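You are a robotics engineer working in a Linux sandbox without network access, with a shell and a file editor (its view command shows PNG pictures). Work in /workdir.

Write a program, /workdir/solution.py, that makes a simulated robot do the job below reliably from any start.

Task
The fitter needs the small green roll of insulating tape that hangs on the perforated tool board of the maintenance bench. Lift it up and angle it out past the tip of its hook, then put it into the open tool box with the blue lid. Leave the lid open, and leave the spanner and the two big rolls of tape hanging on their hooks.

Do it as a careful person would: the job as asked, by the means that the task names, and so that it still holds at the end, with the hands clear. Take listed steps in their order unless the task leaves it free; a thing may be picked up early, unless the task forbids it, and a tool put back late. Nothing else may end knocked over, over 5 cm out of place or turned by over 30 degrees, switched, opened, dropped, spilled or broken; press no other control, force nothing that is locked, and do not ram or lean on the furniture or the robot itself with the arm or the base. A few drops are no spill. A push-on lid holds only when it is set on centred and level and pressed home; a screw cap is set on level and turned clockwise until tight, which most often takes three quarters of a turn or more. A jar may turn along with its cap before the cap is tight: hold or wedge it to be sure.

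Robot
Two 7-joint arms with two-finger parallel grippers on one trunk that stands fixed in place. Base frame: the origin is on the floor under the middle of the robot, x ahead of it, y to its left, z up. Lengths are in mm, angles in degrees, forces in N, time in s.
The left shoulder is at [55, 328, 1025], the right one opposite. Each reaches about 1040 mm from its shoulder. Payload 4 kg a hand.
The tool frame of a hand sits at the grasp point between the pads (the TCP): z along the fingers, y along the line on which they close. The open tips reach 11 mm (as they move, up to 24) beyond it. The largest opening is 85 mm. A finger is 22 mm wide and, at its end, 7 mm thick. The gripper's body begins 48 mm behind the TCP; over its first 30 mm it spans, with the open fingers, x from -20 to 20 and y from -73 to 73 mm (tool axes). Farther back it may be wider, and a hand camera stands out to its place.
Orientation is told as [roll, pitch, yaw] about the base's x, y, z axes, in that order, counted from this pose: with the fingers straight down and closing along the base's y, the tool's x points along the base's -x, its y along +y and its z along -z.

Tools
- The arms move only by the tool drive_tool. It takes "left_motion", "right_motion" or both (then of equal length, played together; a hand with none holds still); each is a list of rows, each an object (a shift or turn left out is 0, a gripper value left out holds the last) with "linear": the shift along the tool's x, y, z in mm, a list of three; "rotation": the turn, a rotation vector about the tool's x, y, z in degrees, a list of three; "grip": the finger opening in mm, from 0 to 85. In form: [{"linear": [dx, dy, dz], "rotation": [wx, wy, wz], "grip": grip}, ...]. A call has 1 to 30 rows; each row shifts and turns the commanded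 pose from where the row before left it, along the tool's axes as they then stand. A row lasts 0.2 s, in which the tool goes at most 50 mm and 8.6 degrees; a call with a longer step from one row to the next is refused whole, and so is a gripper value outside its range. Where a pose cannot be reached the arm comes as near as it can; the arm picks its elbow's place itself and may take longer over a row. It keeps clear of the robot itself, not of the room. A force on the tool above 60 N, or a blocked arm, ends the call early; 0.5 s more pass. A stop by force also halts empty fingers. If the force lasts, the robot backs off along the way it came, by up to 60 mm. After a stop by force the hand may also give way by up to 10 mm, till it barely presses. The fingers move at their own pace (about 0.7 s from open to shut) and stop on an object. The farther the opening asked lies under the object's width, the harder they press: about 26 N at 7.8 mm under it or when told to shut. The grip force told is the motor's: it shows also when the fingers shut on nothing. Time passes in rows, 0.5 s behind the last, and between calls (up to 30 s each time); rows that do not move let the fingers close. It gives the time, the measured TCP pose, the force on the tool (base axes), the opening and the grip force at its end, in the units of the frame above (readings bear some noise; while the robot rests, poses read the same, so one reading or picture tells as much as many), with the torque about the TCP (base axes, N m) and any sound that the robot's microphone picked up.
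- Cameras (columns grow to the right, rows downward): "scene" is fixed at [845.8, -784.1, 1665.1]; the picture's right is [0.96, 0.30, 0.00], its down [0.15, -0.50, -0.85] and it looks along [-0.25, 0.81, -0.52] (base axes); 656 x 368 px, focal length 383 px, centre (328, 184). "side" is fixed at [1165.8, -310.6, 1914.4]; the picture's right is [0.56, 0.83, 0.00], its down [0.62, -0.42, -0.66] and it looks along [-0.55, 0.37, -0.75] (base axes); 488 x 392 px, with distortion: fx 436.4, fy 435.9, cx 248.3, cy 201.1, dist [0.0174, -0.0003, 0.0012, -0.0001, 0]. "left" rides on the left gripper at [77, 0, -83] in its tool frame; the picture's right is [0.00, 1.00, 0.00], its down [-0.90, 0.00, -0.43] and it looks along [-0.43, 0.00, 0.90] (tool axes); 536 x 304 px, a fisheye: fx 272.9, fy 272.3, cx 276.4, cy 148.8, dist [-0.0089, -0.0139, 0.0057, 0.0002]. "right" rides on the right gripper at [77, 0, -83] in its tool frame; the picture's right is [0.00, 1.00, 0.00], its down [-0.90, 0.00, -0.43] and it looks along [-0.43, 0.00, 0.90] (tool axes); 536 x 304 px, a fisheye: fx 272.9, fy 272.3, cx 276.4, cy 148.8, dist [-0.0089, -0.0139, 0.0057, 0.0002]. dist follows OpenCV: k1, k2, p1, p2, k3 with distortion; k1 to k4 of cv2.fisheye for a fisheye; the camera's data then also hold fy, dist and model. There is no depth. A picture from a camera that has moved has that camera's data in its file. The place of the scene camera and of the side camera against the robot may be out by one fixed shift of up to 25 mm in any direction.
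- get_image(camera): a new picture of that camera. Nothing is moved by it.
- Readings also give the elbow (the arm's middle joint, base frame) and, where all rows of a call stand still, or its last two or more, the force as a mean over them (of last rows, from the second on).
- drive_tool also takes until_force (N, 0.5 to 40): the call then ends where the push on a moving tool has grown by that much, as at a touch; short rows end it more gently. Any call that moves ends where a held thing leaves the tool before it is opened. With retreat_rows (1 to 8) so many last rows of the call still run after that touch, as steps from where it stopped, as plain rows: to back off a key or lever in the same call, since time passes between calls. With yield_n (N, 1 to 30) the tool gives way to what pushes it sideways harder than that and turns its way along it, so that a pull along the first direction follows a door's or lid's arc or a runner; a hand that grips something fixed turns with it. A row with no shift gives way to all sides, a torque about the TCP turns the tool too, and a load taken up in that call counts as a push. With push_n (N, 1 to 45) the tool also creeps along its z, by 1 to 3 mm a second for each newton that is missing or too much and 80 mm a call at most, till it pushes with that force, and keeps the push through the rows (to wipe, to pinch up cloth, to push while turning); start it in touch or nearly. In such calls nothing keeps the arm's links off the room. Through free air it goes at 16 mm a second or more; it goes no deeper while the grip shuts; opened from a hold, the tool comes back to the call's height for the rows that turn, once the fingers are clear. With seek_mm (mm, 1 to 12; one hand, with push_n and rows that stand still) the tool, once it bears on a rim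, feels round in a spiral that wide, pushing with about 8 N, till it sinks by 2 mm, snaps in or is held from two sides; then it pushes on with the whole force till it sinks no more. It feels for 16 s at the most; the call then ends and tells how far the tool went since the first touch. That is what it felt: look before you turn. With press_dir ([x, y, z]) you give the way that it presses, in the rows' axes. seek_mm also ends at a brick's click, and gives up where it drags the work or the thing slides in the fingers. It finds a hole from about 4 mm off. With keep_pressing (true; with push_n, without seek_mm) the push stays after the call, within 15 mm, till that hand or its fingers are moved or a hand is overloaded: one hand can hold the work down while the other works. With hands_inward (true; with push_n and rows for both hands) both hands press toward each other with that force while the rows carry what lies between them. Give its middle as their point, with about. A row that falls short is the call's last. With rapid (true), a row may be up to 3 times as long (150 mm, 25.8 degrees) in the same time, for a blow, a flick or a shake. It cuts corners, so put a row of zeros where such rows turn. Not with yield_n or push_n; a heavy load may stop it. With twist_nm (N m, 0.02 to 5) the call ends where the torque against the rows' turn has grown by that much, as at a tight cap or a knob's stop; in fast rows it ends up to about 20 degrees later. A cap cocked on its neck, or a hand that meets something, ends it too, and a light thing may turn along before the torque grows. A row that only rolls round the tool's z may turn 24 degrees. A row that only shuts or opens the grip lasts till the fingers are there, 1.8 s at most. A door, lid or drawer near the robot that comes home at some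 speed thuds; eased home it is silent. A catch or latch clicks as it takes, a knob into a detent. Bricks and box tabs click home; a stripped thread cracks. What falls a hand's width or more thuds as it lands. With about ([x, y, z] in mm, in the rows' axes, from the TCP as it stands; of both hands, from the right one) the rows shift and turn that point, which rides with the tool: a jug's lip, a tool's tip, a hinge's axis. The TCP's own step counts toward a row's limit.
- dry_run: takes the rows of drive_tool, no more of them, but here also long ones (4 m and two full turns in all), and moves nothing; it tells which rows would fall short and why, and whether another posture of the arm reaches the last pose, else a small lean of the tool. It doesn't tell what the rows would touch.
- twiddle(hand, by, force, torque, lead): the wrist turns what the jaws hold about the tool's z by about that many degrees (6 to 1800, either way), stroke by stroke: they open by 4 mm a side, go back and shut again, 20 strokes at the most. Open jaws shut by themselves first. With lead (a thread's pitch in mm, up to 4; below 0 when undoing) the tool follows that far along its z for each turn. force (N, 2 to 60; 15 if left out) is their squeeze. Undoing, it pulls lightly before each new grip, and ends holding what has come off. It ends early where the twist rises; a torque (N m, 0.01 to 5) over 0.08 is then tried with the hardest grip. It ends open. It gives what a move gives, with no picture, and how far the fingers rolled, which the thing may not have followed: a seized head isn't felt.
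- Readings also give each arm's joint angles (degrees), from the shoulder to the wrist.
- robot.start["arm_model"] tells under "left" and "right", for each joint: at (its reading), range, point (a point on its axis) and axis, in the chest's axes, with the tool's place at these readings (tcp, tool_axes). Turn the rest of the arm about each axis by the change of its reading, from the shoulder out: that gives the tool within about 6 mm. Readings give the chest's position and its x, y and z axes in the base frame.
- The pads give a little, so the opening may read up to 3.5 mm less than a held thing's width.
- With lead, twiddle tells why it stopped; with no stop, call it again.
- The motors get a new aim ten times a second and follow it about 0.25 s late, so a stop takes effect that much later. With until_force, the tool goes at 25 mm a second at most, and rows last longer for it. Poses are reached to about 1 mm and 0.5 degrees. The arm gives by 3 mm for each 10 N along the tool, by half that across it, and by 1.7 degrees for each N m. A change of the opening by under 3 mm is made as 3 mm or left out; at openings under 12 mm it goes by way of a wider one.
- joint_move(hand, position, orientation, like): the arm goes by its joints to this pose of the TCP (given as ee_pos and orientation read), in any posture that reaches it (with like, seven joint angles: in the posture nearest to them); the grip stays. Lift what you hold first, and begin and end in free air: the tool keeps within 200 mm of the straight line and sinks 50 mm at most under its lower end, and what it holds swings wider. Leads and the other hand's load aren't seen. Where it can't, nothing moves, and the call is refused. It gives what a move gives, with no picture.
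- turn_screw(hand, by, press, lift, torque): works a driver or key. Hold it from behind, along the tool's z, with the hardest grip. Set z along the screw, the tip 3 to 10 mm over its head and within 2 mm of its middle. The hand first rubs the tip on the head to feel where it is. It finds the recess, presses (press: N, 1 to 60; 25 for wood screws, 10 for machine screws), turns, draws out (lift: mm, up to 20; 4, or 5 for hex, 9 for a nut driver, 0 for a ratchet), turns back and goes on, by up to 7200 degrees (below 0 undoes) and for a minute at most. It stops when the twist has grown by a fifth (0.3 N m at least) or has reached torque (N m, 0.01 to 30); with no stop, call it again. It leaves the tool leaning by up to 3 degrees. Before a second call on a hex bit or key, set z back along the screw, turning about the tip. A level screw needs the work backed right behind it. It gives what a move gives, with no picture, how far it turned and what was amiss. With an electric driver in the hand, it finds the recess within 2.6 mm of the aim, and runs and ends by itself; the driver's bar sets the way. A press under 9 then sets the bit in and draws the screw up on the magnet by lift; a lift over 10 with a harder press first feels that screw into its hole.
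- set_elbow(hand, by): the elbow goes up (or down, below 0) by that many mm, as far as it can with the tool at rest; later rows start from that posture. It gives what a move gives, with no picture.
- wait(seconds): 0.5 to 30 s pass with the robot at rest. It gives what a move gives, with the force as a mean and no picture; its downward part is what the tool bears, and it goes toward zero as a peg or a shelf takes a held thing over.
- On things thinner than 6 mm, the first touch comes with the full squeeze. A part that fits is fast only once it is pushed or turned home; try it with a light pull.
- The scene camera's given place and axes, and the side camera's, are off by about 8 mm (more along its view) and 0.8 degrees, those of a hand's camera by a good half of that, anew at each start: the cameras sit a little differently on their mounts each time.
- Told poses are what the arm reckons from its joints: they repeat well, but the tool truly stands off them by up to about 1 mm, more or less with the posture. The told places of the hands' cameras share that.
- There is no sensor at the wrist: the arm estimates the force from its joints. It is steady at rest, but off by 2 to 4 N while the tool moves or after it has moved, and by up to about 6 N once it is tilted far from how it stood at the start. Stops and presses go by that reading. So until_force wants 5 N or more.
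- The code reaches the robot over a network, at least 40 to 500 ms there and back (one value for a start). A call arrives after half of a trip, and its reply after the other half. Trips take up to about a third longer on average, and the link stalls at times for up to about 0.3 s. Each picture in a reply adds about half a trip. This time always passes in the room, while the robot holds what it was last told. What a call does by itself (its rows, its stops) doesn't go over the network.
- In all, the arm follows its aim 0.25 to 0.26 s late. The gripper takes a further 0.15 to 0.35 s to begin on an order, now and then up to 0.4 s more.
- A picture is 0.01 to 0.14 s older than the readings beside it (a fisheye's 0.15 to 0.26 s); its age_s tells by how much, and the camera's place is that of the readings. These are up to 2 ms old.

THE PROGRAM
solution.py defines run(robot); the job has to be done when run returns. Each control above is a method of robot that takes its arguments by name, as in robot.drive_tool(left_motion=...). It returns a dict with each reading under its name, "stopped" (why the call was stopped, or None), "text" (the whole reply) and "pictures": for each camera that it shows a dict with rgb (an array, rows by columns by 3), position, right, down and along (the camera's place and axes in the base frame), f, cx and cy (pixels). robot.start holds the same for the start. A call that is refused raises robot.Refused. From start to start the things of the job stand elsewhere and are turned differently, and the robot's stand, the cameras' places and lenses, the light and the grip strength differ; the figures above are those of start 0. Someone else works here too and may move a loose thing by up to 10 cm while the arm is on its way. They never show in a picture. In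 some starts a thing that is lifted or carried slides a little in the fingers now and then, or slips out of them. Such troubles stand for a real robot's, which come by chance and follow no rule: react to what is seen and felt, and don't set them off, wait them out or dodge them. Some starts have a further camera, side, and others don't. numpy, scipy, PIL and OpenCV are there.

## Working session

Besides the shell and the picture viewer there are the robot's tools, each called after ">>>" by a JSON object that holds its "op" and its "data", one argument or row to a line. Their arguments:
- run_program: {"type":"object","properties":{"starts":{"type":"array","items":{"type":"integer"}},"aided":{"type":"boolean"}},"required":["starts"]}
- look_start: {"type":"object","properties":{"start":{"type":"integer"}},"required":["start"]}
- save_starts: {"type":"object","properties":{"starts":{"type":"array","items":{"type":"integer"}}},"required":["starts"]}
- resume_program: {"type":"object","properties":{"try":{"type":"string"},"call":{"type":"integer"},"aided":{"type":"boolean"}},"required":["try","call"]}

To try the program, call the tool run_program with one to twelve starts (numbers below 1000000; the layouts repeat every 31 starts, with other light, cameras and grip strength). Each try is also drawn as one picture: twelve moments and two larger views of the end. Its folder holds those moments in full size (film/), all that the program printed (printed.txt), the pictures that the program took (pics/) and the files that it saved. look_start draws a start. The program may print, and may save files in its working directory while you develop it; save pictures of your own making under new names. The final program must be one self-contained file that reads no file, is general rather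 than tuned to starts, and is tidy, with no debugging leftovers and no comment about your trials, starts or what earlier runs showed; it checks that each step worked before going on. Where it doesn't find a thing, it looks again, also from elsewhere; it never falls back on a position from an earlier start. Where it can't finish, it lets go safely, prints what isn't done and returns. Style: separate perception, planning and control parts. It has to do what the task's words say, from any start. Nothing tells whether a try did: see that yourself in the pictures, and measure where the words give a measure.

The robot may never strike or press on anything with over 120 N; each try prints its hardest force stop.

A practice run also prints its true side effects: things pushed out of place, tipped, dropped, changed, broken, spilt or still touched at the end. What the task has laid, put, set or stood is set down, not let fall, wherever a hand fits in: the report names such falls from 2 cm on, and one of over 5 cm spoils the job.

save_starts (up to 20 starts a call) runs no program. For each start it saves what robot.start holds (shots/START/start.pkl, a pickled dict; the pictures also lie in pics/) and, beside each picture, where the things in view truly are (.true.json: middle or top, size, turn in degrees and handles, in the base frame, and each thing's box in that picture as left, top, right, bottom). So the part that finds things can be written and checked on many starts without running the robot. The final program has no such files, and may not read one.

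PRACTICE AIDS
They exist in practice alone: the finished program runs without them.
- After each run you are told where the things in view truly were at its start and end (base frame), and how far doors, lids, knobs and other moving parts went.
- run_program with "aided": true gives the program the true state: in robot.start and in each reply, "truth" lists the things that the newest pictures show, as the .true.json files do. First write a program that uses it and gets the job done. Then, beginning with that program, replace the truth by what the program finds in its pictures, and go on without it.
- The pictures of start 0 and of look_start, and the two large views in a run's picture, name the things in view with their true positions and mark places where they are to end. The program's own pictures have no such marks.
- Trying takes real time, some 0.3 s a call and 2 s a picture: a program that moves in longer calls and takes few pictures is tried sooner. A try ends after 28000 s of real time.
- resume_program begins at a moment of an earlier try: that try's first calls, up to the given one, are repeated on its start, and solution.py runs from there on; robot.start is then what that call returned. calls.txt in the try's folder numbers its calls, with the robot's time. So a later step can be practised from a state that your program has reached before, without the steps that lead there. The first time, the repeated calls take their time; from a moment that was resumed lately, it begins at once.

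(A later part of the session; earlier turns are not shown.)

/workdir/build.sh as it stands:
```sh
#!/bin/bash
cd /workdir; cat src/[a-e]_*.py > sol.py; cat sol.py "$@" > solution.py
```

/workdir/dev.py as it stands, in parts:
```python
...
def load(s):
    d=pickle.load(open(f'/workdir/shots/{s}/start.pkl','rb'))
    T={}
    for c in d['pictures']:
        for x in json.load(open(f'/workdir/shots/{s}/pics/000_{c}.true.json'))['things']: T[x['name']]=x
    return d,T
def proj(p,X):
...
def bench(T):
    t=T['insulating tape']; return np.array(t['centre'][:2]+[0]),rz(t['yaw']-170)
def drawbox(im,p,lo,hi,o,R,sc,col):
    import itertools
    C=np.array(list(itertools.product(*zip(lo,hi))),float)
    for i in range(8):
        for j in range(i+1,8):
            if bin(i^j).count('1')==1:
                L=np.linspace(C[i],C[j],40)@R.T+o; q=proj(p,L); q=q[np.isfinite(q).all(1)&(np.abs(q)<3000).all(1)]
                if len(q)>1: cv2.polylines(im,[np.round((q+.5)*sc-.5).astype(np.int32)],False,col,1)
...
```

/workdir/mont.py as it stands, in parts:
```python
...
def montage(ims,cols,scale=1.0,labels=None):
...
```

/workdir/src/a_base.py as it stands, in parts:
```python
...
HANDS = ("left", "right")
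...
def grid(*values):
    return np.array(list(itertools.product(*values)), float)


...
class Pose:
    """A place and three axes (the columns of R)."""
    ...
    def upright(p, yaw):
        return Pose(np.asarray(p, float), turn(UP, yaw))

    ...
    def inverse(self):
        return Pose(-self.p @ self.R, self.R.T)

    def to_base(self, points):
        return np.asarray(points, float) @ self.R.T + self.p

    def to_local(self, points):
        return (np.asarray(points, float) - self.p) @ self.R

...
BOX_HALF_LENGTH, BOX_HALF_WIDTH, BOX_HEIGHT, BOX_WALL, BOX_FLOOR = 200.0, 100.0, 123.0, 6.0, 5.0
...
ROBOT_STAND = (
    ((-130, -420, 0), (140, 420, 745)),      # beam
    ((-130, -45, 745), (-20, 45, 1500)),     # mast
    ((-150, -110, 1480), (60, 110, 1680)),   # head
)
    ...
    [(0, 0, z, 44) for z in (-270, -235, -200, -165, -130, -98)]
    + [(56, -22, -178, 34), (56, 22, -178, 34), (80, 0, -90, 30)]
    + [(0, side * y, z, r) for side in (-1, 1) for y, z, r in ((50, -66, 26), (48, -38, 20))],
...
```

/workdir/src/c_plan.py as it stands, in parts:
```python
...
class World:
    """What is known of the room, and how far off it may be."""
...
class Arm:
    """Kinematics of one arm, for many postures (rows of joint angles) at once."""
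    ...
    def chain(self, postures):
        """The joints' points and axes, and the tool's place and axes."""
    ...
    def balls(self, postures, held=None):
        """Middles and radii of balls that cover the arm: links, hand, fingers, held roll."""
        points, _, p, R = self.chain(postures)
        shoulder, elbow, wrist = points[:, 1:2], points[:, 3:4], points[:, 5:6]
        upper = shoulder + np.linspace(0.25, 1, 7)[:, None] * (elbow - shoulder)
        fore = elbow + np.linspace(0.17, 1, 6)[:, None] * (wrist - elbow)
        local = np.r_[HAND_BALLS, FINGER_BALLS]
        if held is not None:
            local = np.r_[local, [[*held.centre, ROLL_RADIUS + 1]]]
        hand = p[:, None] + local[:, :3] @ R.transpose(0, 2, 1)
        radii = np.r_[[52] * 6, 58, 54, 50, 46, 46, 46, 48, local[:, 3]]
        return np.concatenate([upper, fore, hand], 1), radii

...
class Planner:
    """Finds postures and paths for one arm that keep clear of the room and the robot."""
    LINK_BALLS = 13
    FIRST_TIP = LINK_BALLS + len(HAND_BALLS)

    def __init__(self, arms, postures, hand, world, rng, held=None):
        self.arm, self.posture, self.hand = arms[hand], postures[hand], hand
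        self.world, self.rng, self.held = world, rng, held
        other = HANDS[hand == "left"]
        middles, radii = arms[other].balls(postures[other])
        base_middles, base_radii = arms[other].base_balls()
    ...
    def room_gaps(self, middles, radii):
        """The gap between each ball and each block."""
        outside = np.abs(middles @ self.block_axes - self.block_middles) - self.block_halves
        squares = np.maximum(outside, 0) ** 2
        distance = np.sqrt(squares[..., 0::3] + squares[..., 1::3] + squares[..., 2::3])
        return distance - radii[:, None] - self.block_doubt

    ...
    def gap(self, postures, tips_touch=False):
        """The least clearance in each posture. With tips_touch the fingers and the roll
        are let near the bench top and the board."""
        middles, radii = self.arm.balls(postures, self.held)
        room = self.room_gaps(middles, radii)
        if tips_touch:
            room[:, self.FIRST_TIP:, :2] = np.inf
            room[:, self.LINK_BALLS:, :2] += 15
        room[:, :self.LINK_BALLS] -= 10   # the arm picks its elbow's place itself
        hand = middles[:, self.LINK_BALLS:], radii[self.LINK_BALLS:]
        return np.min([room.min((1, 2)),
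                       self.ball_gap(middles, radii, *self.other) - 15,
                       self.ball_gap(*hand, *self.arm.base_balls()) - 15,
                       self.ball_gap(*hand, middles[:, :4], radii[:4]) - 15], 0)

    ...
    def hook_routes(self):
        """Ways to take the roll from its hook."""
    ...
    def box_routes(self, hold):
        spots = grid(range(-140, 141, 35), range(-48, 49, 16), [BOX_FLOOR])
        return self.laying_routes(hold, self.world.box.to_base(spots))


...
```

View /workdir/view/m.png

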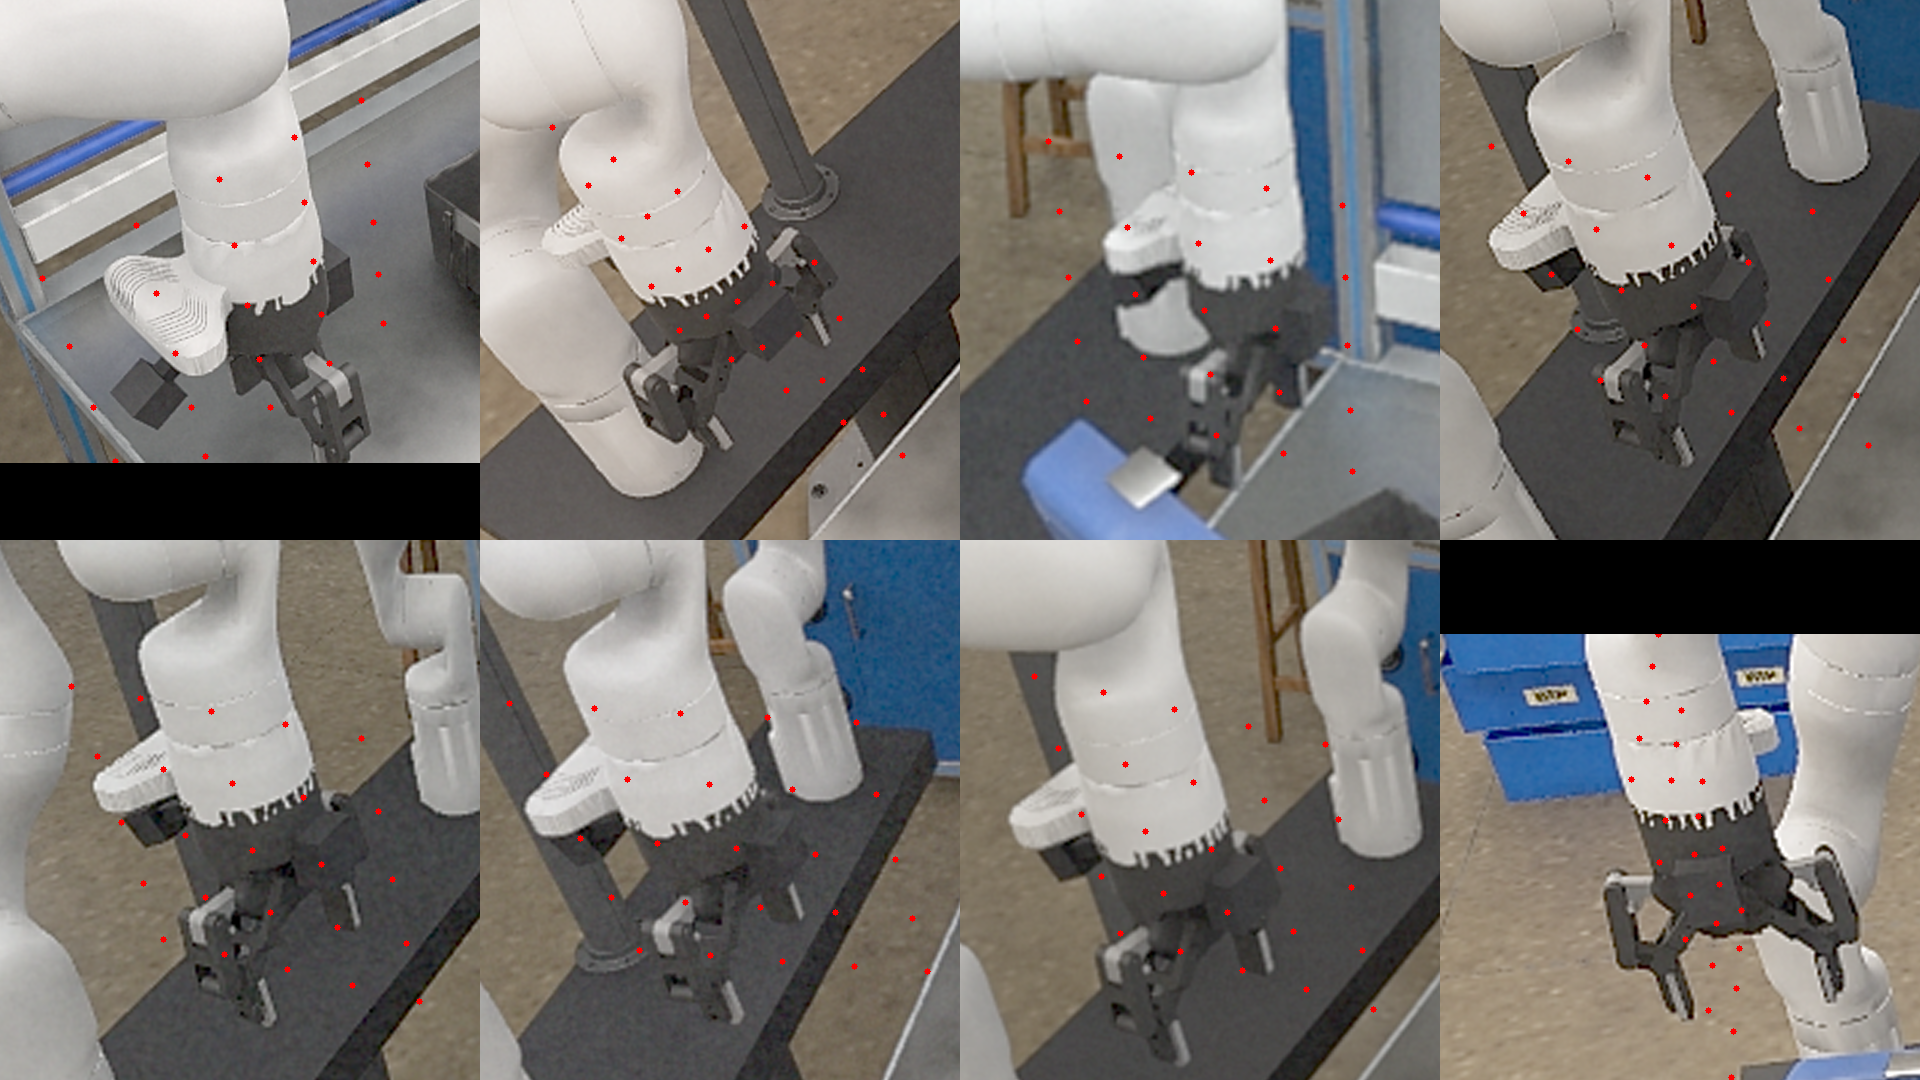

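```bash
cd /workdir; python3 - <<'E'
import re
s=open('src/a_base.py').read()
s=s.replace("[(56, -22, -178, 34), (56, 22, -178, 34), (80, 0, -90, 30)]","[(54, -24, -162, 30), (54, 24, -162, 30), (80, 0, -90, 28), (-55, 0, -110, 26)]")
s=s.replace("""    ((-130, -420, 0), (140, 420, 745)),      # beam
    ((-130, -45, 745), (-20, 45, 1500)),     # mast
    ((-150, -110, 1480), (60, 110, 1680)),   # head""","""    ((-110, -420, 0), (130, 420, 745)),      # beam
    ((-90, -35, 745), (-10, 35, 1500)),      # mast
    ((-90, -85, 1460), (85, 85, 1620)),      # head""")
open('src/a_base.py','w').write(s)
s=open('src/c_plan.py').read()
s=s.replace("points, _, p, R = self.chain(postures)\n        shoulder","points, axes, p, R = self.chain(postures)\n        shoulder")
s=s.replace("""        upper = shoulder + np.linspace(0.25, 1, 7)[:, None] * (elbow - shoulder)
        fore = elbow + np.linspace(0.17, 1, 6)[:, None] * (wrist - elbow)
""","""        upper = shoulder + np.linspace(0.25, 0.88, 6)[:, None] * (elbow - shoulder)
        fore = elbow + np.linspace(0.17, 0.85, 5)[:, None] * (wrist - elbow)
        sides = np.array([[-24.0], [24.0]])
        housings = [elbow + sides * axes[:, 3:4], wrist + sides * axes[:, 5:6]]
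""")
s=s.replace("""        radii = np.r_[[52] * 6, 58, 54, 50, 46, 46, 46, 48, local[:, 3]]
        return np.concatenate([upper, fore, hand], 1), radii""","""        radii = np.r_[[52] * 6, 54, 50, 46, 46, 46, 54, 54, 44, 44, local[:, 3]]
        return np.concatenate([upper, fore, *housings, hand], 1), radii""")
s=s.replace("LINK_BALLS = 13","LINK_BALLS = 15")
s=s.replace("""            room[:, self.LINK_BALLS:, :2] += 15
""","""            room[:, self.LINK_BALLS:, 0] = 3 * (room[:, self.LINK_BALLS:, 0] - BOX_FLOOR)
            room[:, self.LINK_BALLS:, 1] += self.world.bench_doubt
""")
open('src/c_plan.py','w').write(s)
E
./build.sh; cat > feas.py <<'E'
import sys,time; sys.path.insert(0,'/workdir')
from dev import *; from sol import *
np.set_printoptions(precision=0,suppress=True)
def setup(s):
    d,T=load(s);t=T['insulating tape'];b=T['tool box']
    w=World(Pose.upright(t['centre'][:2]+[820],t['yaw']-170),Pose.upright(b['centre'][:2]+[820],b['yaw']))
    arms={h:Arm(d,h) for h in HANDS}; return d,w,arms,{h:arms[h].rest for h in HANDS}
def slant(h): return round(np.degrees(np.arccos(h.axis[2])))
if __name__=='__main__':
  for s in map(int,sys.argv[1:]):
    d,w,arms,Q=setup(s); out=f'{s}'; t0=time.time()
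    for h in HANDS:
        P=Planner(arms,Q,h,w,np.random.default_rng(0)); R=P.hook_routes()
        out+=f' | {h[0]} g0={P.gap(Q[h])[0]:.0f}'
        if not R: continue
        r=R[0]; out+=f' pick sl{slant(r.hold)} z{r.poses[2].R[2,2]:.1f} gap{r.gap:.0f} m{r.merit:.0f}'
        B=Planner(arms,{**Q,h:r.posture},h,w,np.random.default_rng(0),r.hold).box_routes(r.hold)
        if B: b=B[0]; out+=f' put gap{b.gap:.0f} m{b.merit:.0f} tilt{np.degrees(np.arccos(-b.poses[0].R[2,2])):.0f}'
    print(out,f'{time.time()-t0:.0f}s',flush=True)
E
export OMP_NUM_THREADS=1 OPENBLAS_NUM_THREADS=1; python3 feas.py $(seq 0 15) > /tmp/a & python3 feas.py $(seq 16 30) > /tmp/b; wait; cat /tmp/a /tmp/b
```

```text
0 | l g0=8 | r g0=31 0s
1 | l g0=-16 pick sl55 z0.0 gap37 m31 put gap23 m30 tilt44 | r g0=13 pick sl45 z0.2 gap53 m28 put gap24 m31 tilt46 4s
2 | l g0=17 pick sl55 z0.0 gap37 m34 put gap25 m32 tilt44 | r g0=31 pick sl45 z-0.1 gap39 m35 put gap24 m31 tilt46 4s
3 | l g0=3 pick sl55 z0.0 gap37 m35 put gap26 m30 tilt34 | r g0=31 pick sl55 z0.3 gap12 m-10 put gap24 m26 tilt46 4s
4 | l g0=3 pick sl55 z-0.3 gap35 m20 | r g0=31 2s
5 | l g0=-31 pick sl55 z-0.1 gap37 m33 put gap23 m29 tilt44 | r g0=31 pick sl45 z-0.1 gap42 m27 put gap19 m23 tilt46 4s
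6 | l g0=21 pick sl55 z-0.1 gap37 m27 put gap23 m28 tilt46 | r g0=132 pick sl45 z-0.1 gap44 m33 put gap27 m32 tilt34 4s
7 | l g0=21 pick sl55 z0.0 gap37 m34 put gap18 m23 tilt44 | r g0=27 pick sl35 z0.0 gap58 m40 put gap25 m33 tilt36 4s
8 | l g0=-6 | r g0=31 pick sl45 z0.0 gap53 m39 put gap15 m22 tilt46 2s
9 | l g0=52 pick sl35 z0.0 gap43 m42 put gap25 m33 tilt36 | r g0=109 2s
10 | l g0=-31 pick sl55 z0.0 gap37 m35 | r g0=31 pick sl45 z0.0 gap35 m36 put gap25 m32 tilt34 3s
11 | l g0=-16 pick sl55 z0.0 gap37 m31 put gap25 m32 tilt44 | r g0=31 pick sl45 z0.2 gap53 m28 put gap26 m33 tilt34 4s
12 | l g0=-17 pick sl55 z-0.1 gap37 m25 | r g0=81 pick sl55 z0.0 gap20 m4 put gap23 m28 tilt44 4s
13 | l g0=-17 pick sl55 z-0.1 gap37 m25 | r g0=31 pick sl55 z0.0 gap23 m11 put gap26 m30 tilt36 3s
14 | l g0=21 pick sl55 z0.0 gap37 m34 put gap20 m23 tilt44 | r g0=132 pick sl35 z0.0 gap51 m41 put gap26 m31 tilt36 4s
15 | l g0=-18 pick sl55 z0.0 gap37 m31 put gap15 m18 tilt44 | r g0=31 pick sl45 z0.2 gap53 m27 put gap26 m32 tilt34 3s
16 | l g0=14 pick sl55 z0.0 gap30 m29 put gap9 m15 tilt44 | r g0=11 pick sl35 z0.0 gap58 m42 put gap26 m34 tilt23 4s
17 | l g0=17 pick sl55 z0.0 gap37 m35 put gap23 m28 tilt44 | r g0=31 pick sl35 z0.3 gap34 m27 put gap19 m30 tilt35 6s
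18 | l g0=3 pick sl55 z0.0 gap37 m36 put gap15 m20 tilt44 | r g0=31 pick sl45 z0.2 gap53 m17 put gap20 m23 tilt33 3s
19 | l g0=16 pick sl55 z0.0 gap37 m35 put gap3 m-14 tilt46 | r g0=31 pick sl45 z0.2 gap53 m17 put gap15 m25 tilt45 3s
20 | l g0=69 pick sl50 z0.0 gap48 m38 put gap2 m3 tilt50 | r g0=31 pick sl55 z0.1 gap35 m27 put gap25 m31 tilt44 3s
21 | l g0=-31 pick sl55 z-0.1 gap37 m33 put gap4 m10 tilt44 | r g0=31 pick sl45 z-0.1 gap42 m27 put gap27 m29 tilt37 4s
22 | l g0=-6 | r g0=31 pick sl45 z0.0 gap53 m39 put gap12 m12 tilt37 2s
23 | l g0=3 pick sl55 z0.0 gap37 m36 put gap10 m11 tilt43 | r g0=31 pick sl45 z0.2 gap53 m17 put gap26 m31 tilt34 4s
24 | l g0=86 pick sl50 z-0.1 gap48 m36 put gap24 m31 tilt39 | r g0=31 pick sl50 z0.0 gap20 m10 put gap26 m33 tilt39 4s
25 | l g0=-6 | r g0=6 pick sl40 z0.1 gap56 m38 put gap25 m32 tilt29 3s
26 | l g0=-18 pick sl55 z0.0 gap37 m31 | r g0=31 pick sl45 z0.2 gap53 m27 put gap18 m29 tilt45 2s
27 | l g0=20 pick sl55 z0.0 gap37 m34 put gap27 m32 tilt46 | r g0=31 pick sl35 z0.0 gap39 m42 put gap25 m33 tilt23 4s
28 | l g0=-6 pick sl40 z-0.1 gap41 m40 put gap23 m32 tilt28 | r g0=31 pick sl55 z0.0 gap34 m23 put gap25 m32 tilt44 4s
29 | l g0=-5 | r g0=31 pick sl50 z-0.1 gap48 m31 put gap19 m24 tilt39 2s
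30 | l g0=20 pick sl55 z0.0 gap37 m34 | r g0=31 pick sl35 z0.0 gap58 m42 put gap23 m31 tilt36 3s
```

```bash
cd /workdir; cat > /tmp/t.py <<'E'
import sys; sys.path.insert(0,'/workdir')
from feas import *
for s in (5,1,8,28,3):
    d,w,arms,Q=setup(s);P=Planner(arms,Q,'left',w,None);m,r=P.arm.balls(Q['left']);g=P.room_gaps(m,r)[0]
    i,j=np.unravel_index(g.argmin(),g.shape);print(s,Q['left'],'ball',i,'block',j,g.min(),w.bench.to_local(m[0,i]))
ims=[]
for s,c in [(0,'left'),(5,'left'),(8,'left'),(2,'left'),(17,'left'),(28,'left'),(9,'left'),(0,'right'),(25,'right')]:
    d,w,arms,Q=setup(s);p=d['pictures'][c];sc=1.2;im=cv2.resize(bgr(p,.7),None,fx=sc,fy=sc,interpolation=cv2.INTER_CUBIC)
    f=w.bench
    drawbox(im,p,(-465,-685,-1),(1400,90,0),f.p,f.R,sc,(0,255,0))
    drawbox(im,p,(-470,35,0),(-425,95,700),f.p,f.R,sc,(0,0,255))
    drawbox(im,p,(-440,-10,40),(1400,40,215),f.p,f.R,sc,(255,0,255))
    ims.append(im)
cv2.imwrite('/workdir/view/m.png',montage(ims,3))
E
python3 /tmp/t.py
```

```text
5 [  6.  18. -10.  70.   3.  92. 164.] ball 7 block 1 -20.607994488296654 [-495.   19.  611.]
1 [  7.  18. -10.  70.   3.  92. 164.] ball 8 block 1 -5.808492974261291 [-494.    2.  613.]
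8 [-107.  -15.  -83.   90.  -15.   92. -157.] ball 25 block 1 -5.566987508254726 [-459.  115.  376.]
28 [-109.  -20.  -78.   90.  -20.   94. -150.] ball 27 block 1 -6.267015200044909 [-358.   15.  376.]
3 [-13.  22. -43.  70.  15.  94. 154.] ball 8 block 1 12.593591065917813 [-483.  -22.  608.]
```

View /workdir/view/m.png

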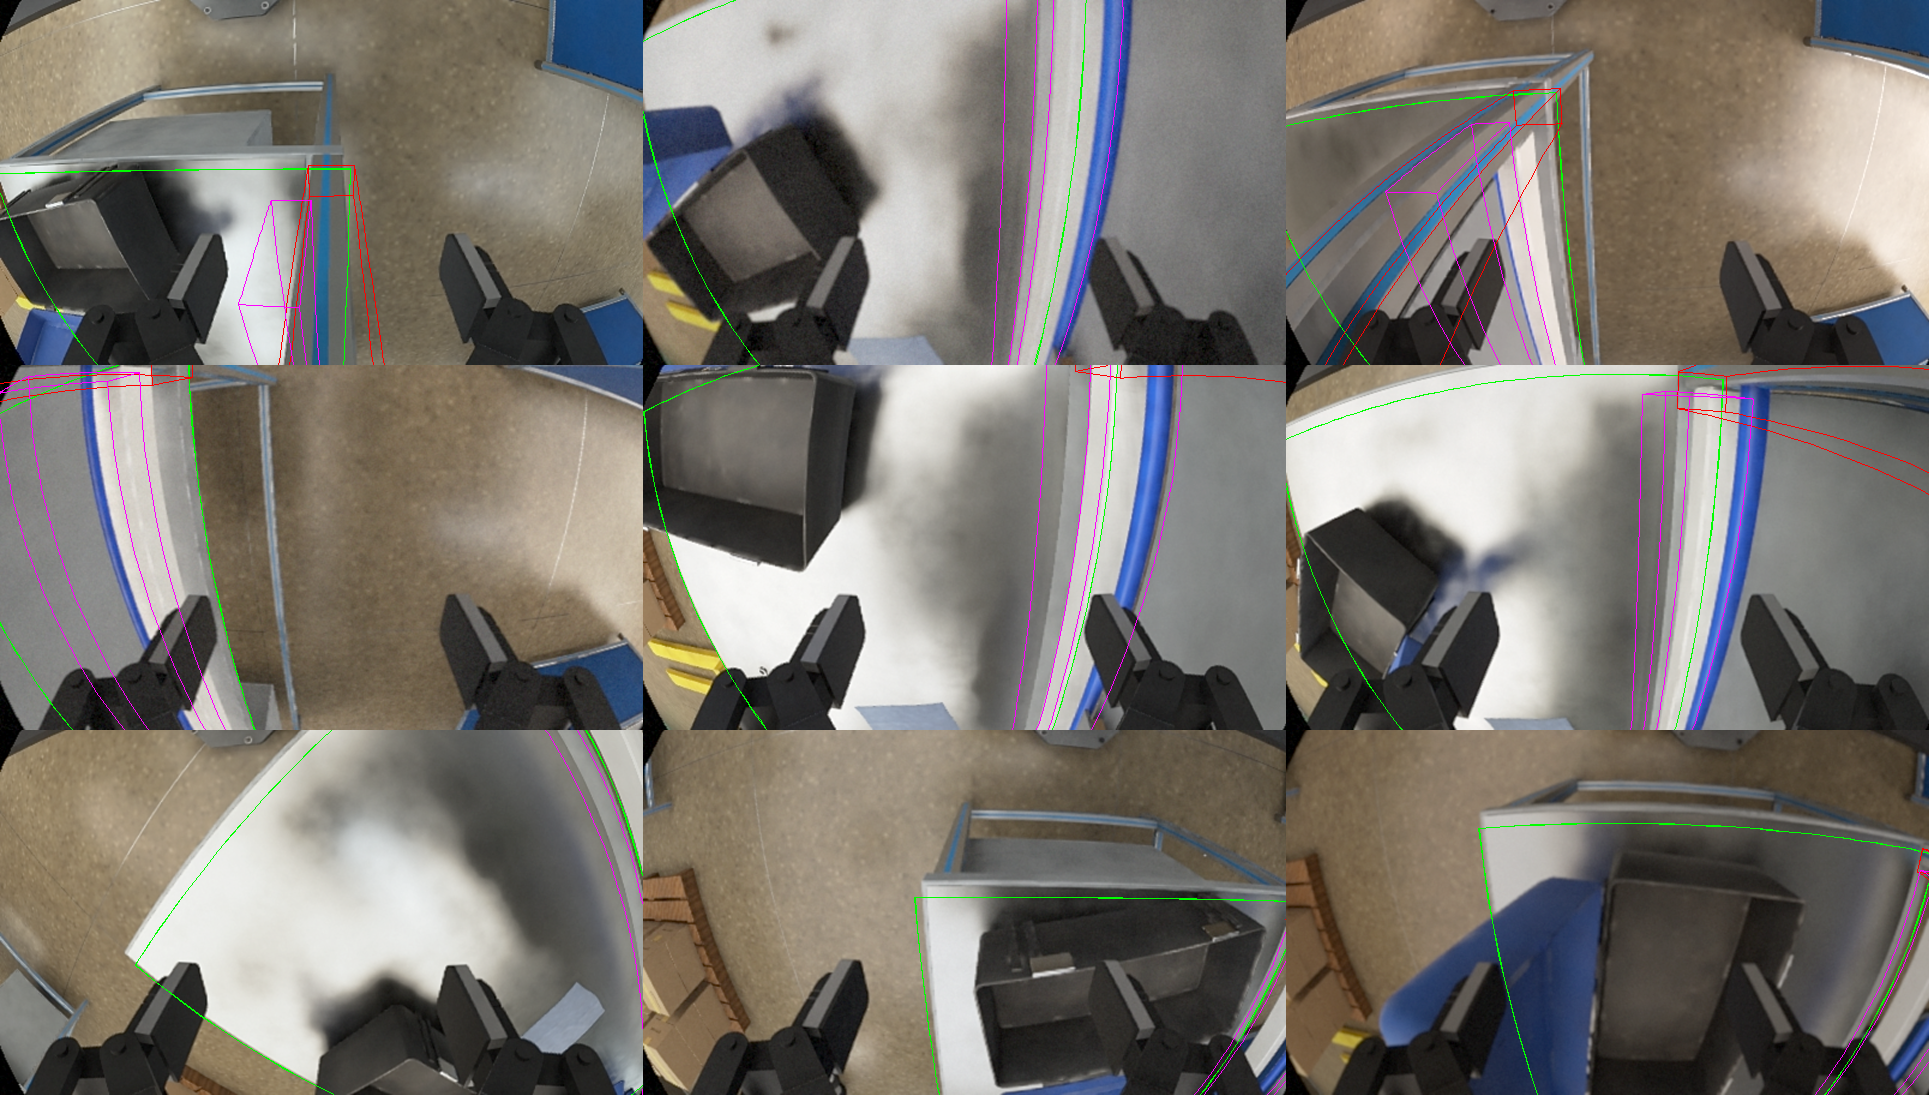

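```bash
cd /workdir; cat > /tmp/t.py <<'E'
import sys; sys.path.insert(0,'/workdir')
from feas import *
def maps(p):
    l=np.log(cv2.GaussianBlur(p['rgb'].astype(np.float32),(0,0),.7)+12)
    return l[...,1]-np.maximum(l[...,0],l[...,2]), l[...,2]-(l[...,0]+l[...,1])/2, l[...,2]-l[...,1]
ims=[]
for s,c in [(3,'scene'),(17,'scene'),(15,'scene'),(25,'right'),(20,'side'),(28,'scene')]:
    d,T=load(s);p=d['pictures'][c];g,b,bg=maps(p)
    ims+=[bgr(p),cv2.applyColorMap(np.clip(g*400,0,255).astype(np.uint8),cv2.COLORMAP_TURBO),cv2.applyColorMap(np.clip(b*200,0,255).astype(np.uint8),cv2.COLORMAP_TURBO)]
cv2.imwrite('/workdir/view/m.png',montage(ims,3,.8))
# pipe position from hand pictures
L=pickle.load(open('runs/004_start27/log.pkl','rb'))
V=[(x['pictures']['right'],Pose.upright([782,220,820],0)) for x in L[:7]]
for s in (1,3,5,17,28,10,18): d,w,_,_=setup(s);V.append((d['pictures']['left'],w.bench))
G=grid(range(0,70,2),range(140,240,2));sc=0
for p,f in V:
    b=maps(p)[1];X=np.array([np.c_[np.full(len(G),u),G] for u in range(-380,300,20)]);q=proj(p,f.to_base(X.reshape(-1,3)))
    sc=sc+ndimage.map_coordinates(b,q.T[::-1],order=1).reshape(-1,len(G)).mean(0)
print(G[np.argsort(-sc)[:5]])
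E
python3 /tmp/t.py
```

```text
[[ 68. 150.]
 [ 56. 160.]
 [ 54. 162.]
 [ 68. 148.]
 [ 58. 158.]]
```

View /workdir/view/m.png

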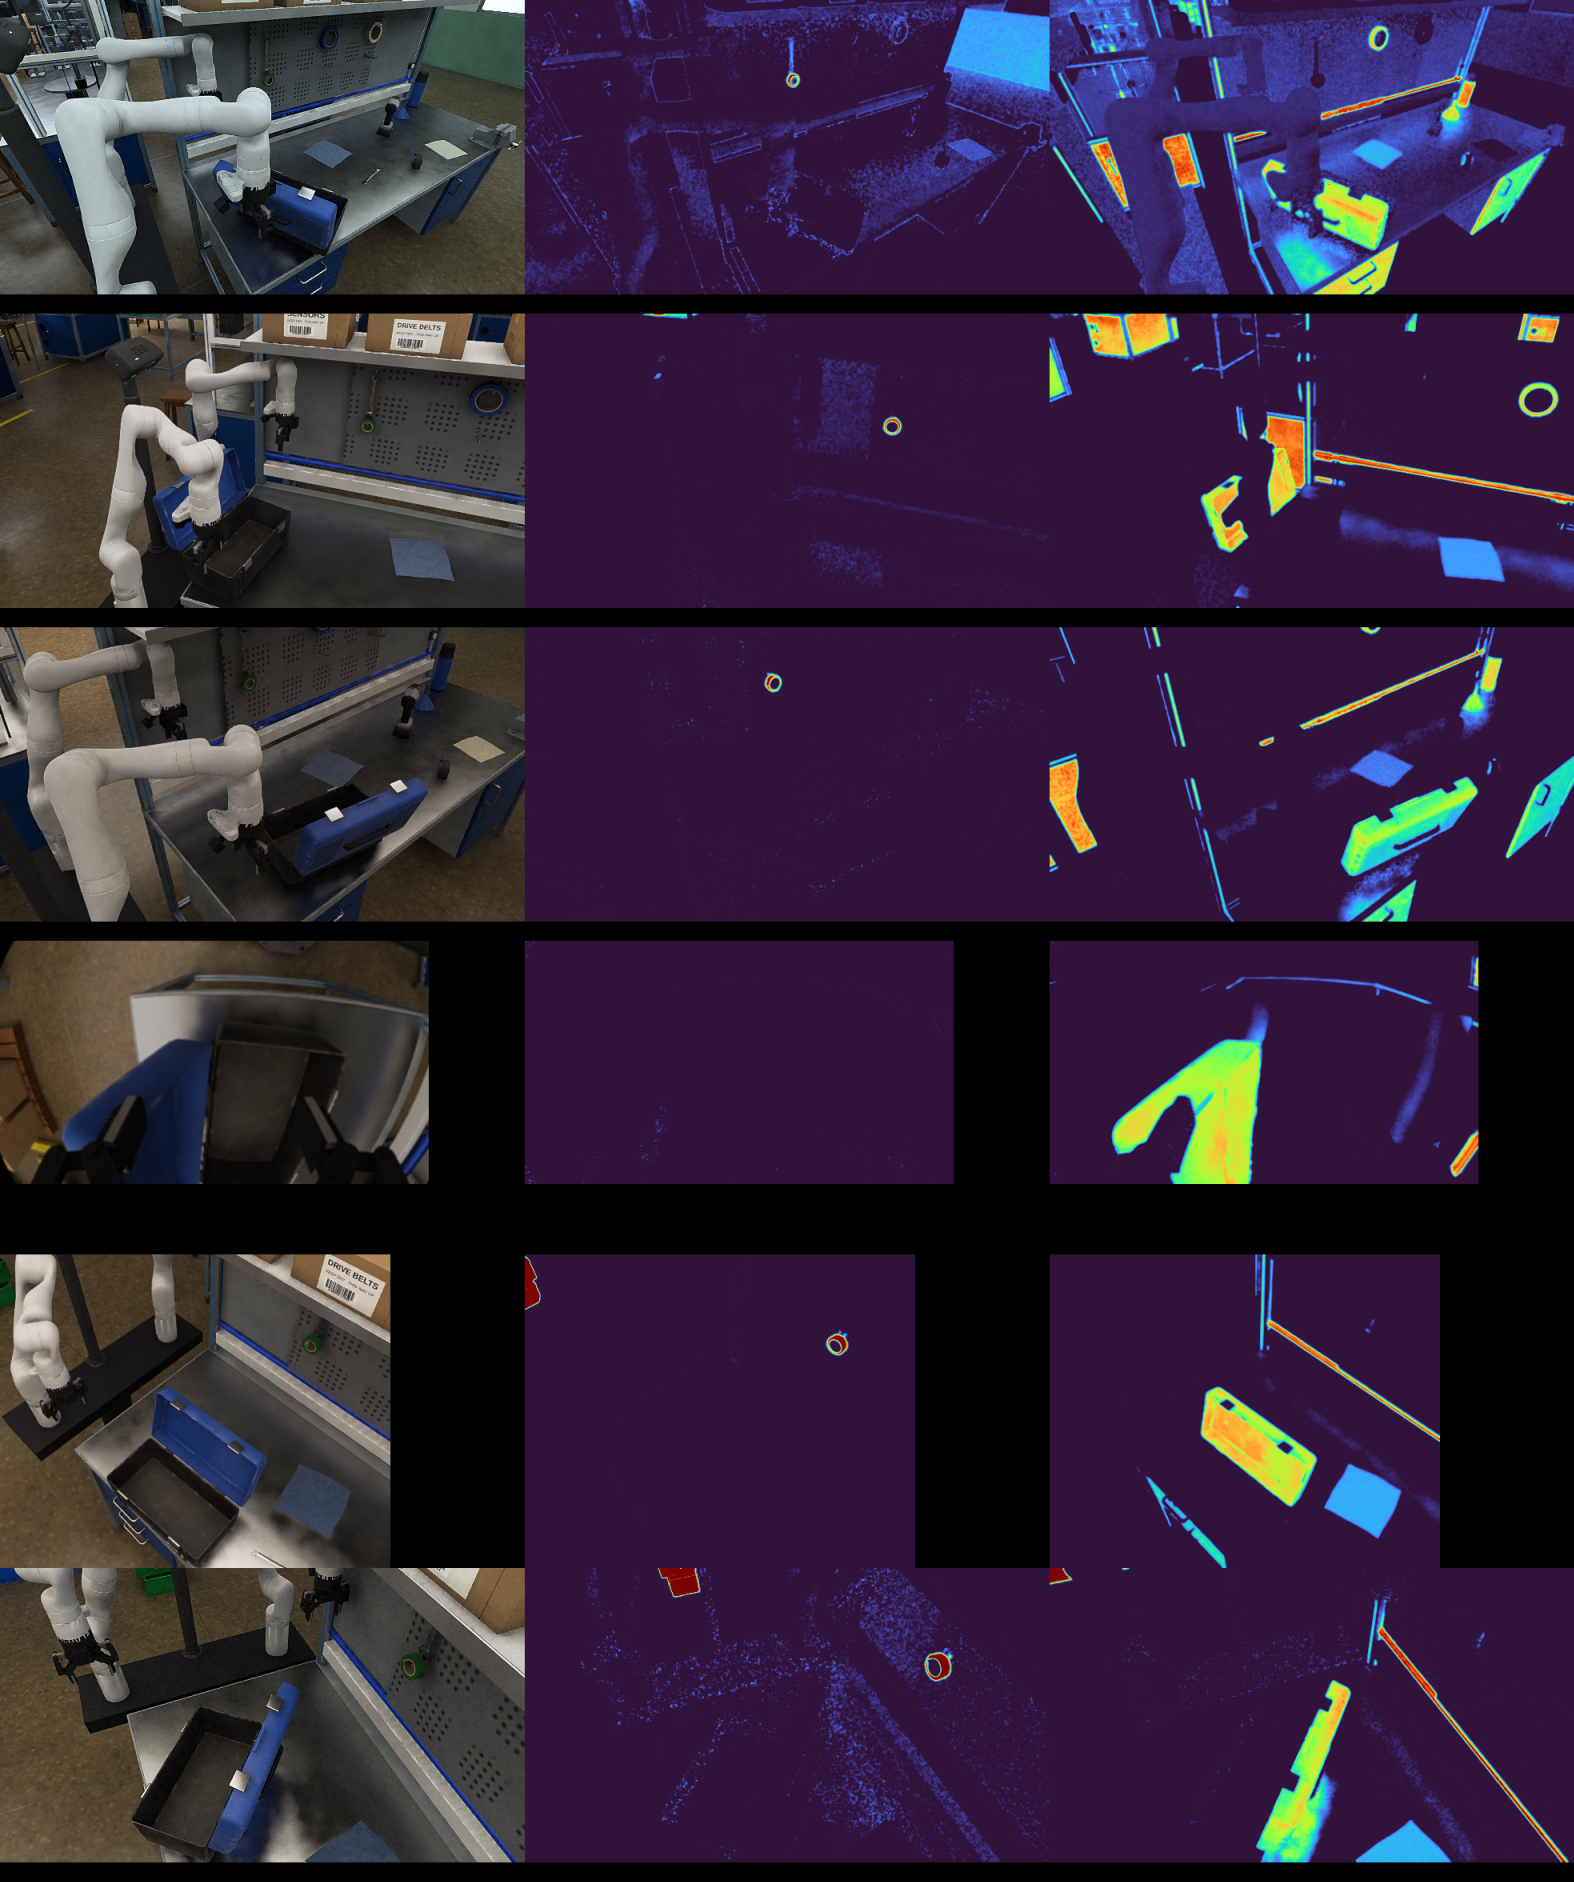

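```bash
cd /workdir; cat > /tmp/t.py <<'E'
import sys; sys.path.insert(0,'/workdir')
from feas import *
L=pickle.load(open('runs/004_start27/log.pkl','rb'))
V=[L[1]['pictures']['right'],load(9)[0]['pictures']['left'],load(17)[0]['pictures']['left']]
cam=Pose(np.array([77,0,-83.]),np.array([[0,1,0],[-.9026,0,-.4305],[-.4305,0,.9026]]).T)
ims=[]
for p in V:
    tool=Pose(p['position'],np.c_[p['right'],p['down'],p['along']])@cam.inverse()
    sc=5;im=cv2.resize(bgr(p,.5),None,fx=sc,fy=sc,interpolation=cv2.INTER_CUBIC)
    for s in (-1,1): drawbox(im,p,(-11,s*42.6,-26.5),(11,s*49.6,11),tool.p,tool.R,sc,(0,0,255))
    ims.append(im[170*sc:290*sc,100*sc:460*sc])
cv2.imwrite('/workdir/view/m.png',montage(ims,1,.8))
E
python3 /tmp/t.py
```

```text
(no output)
```

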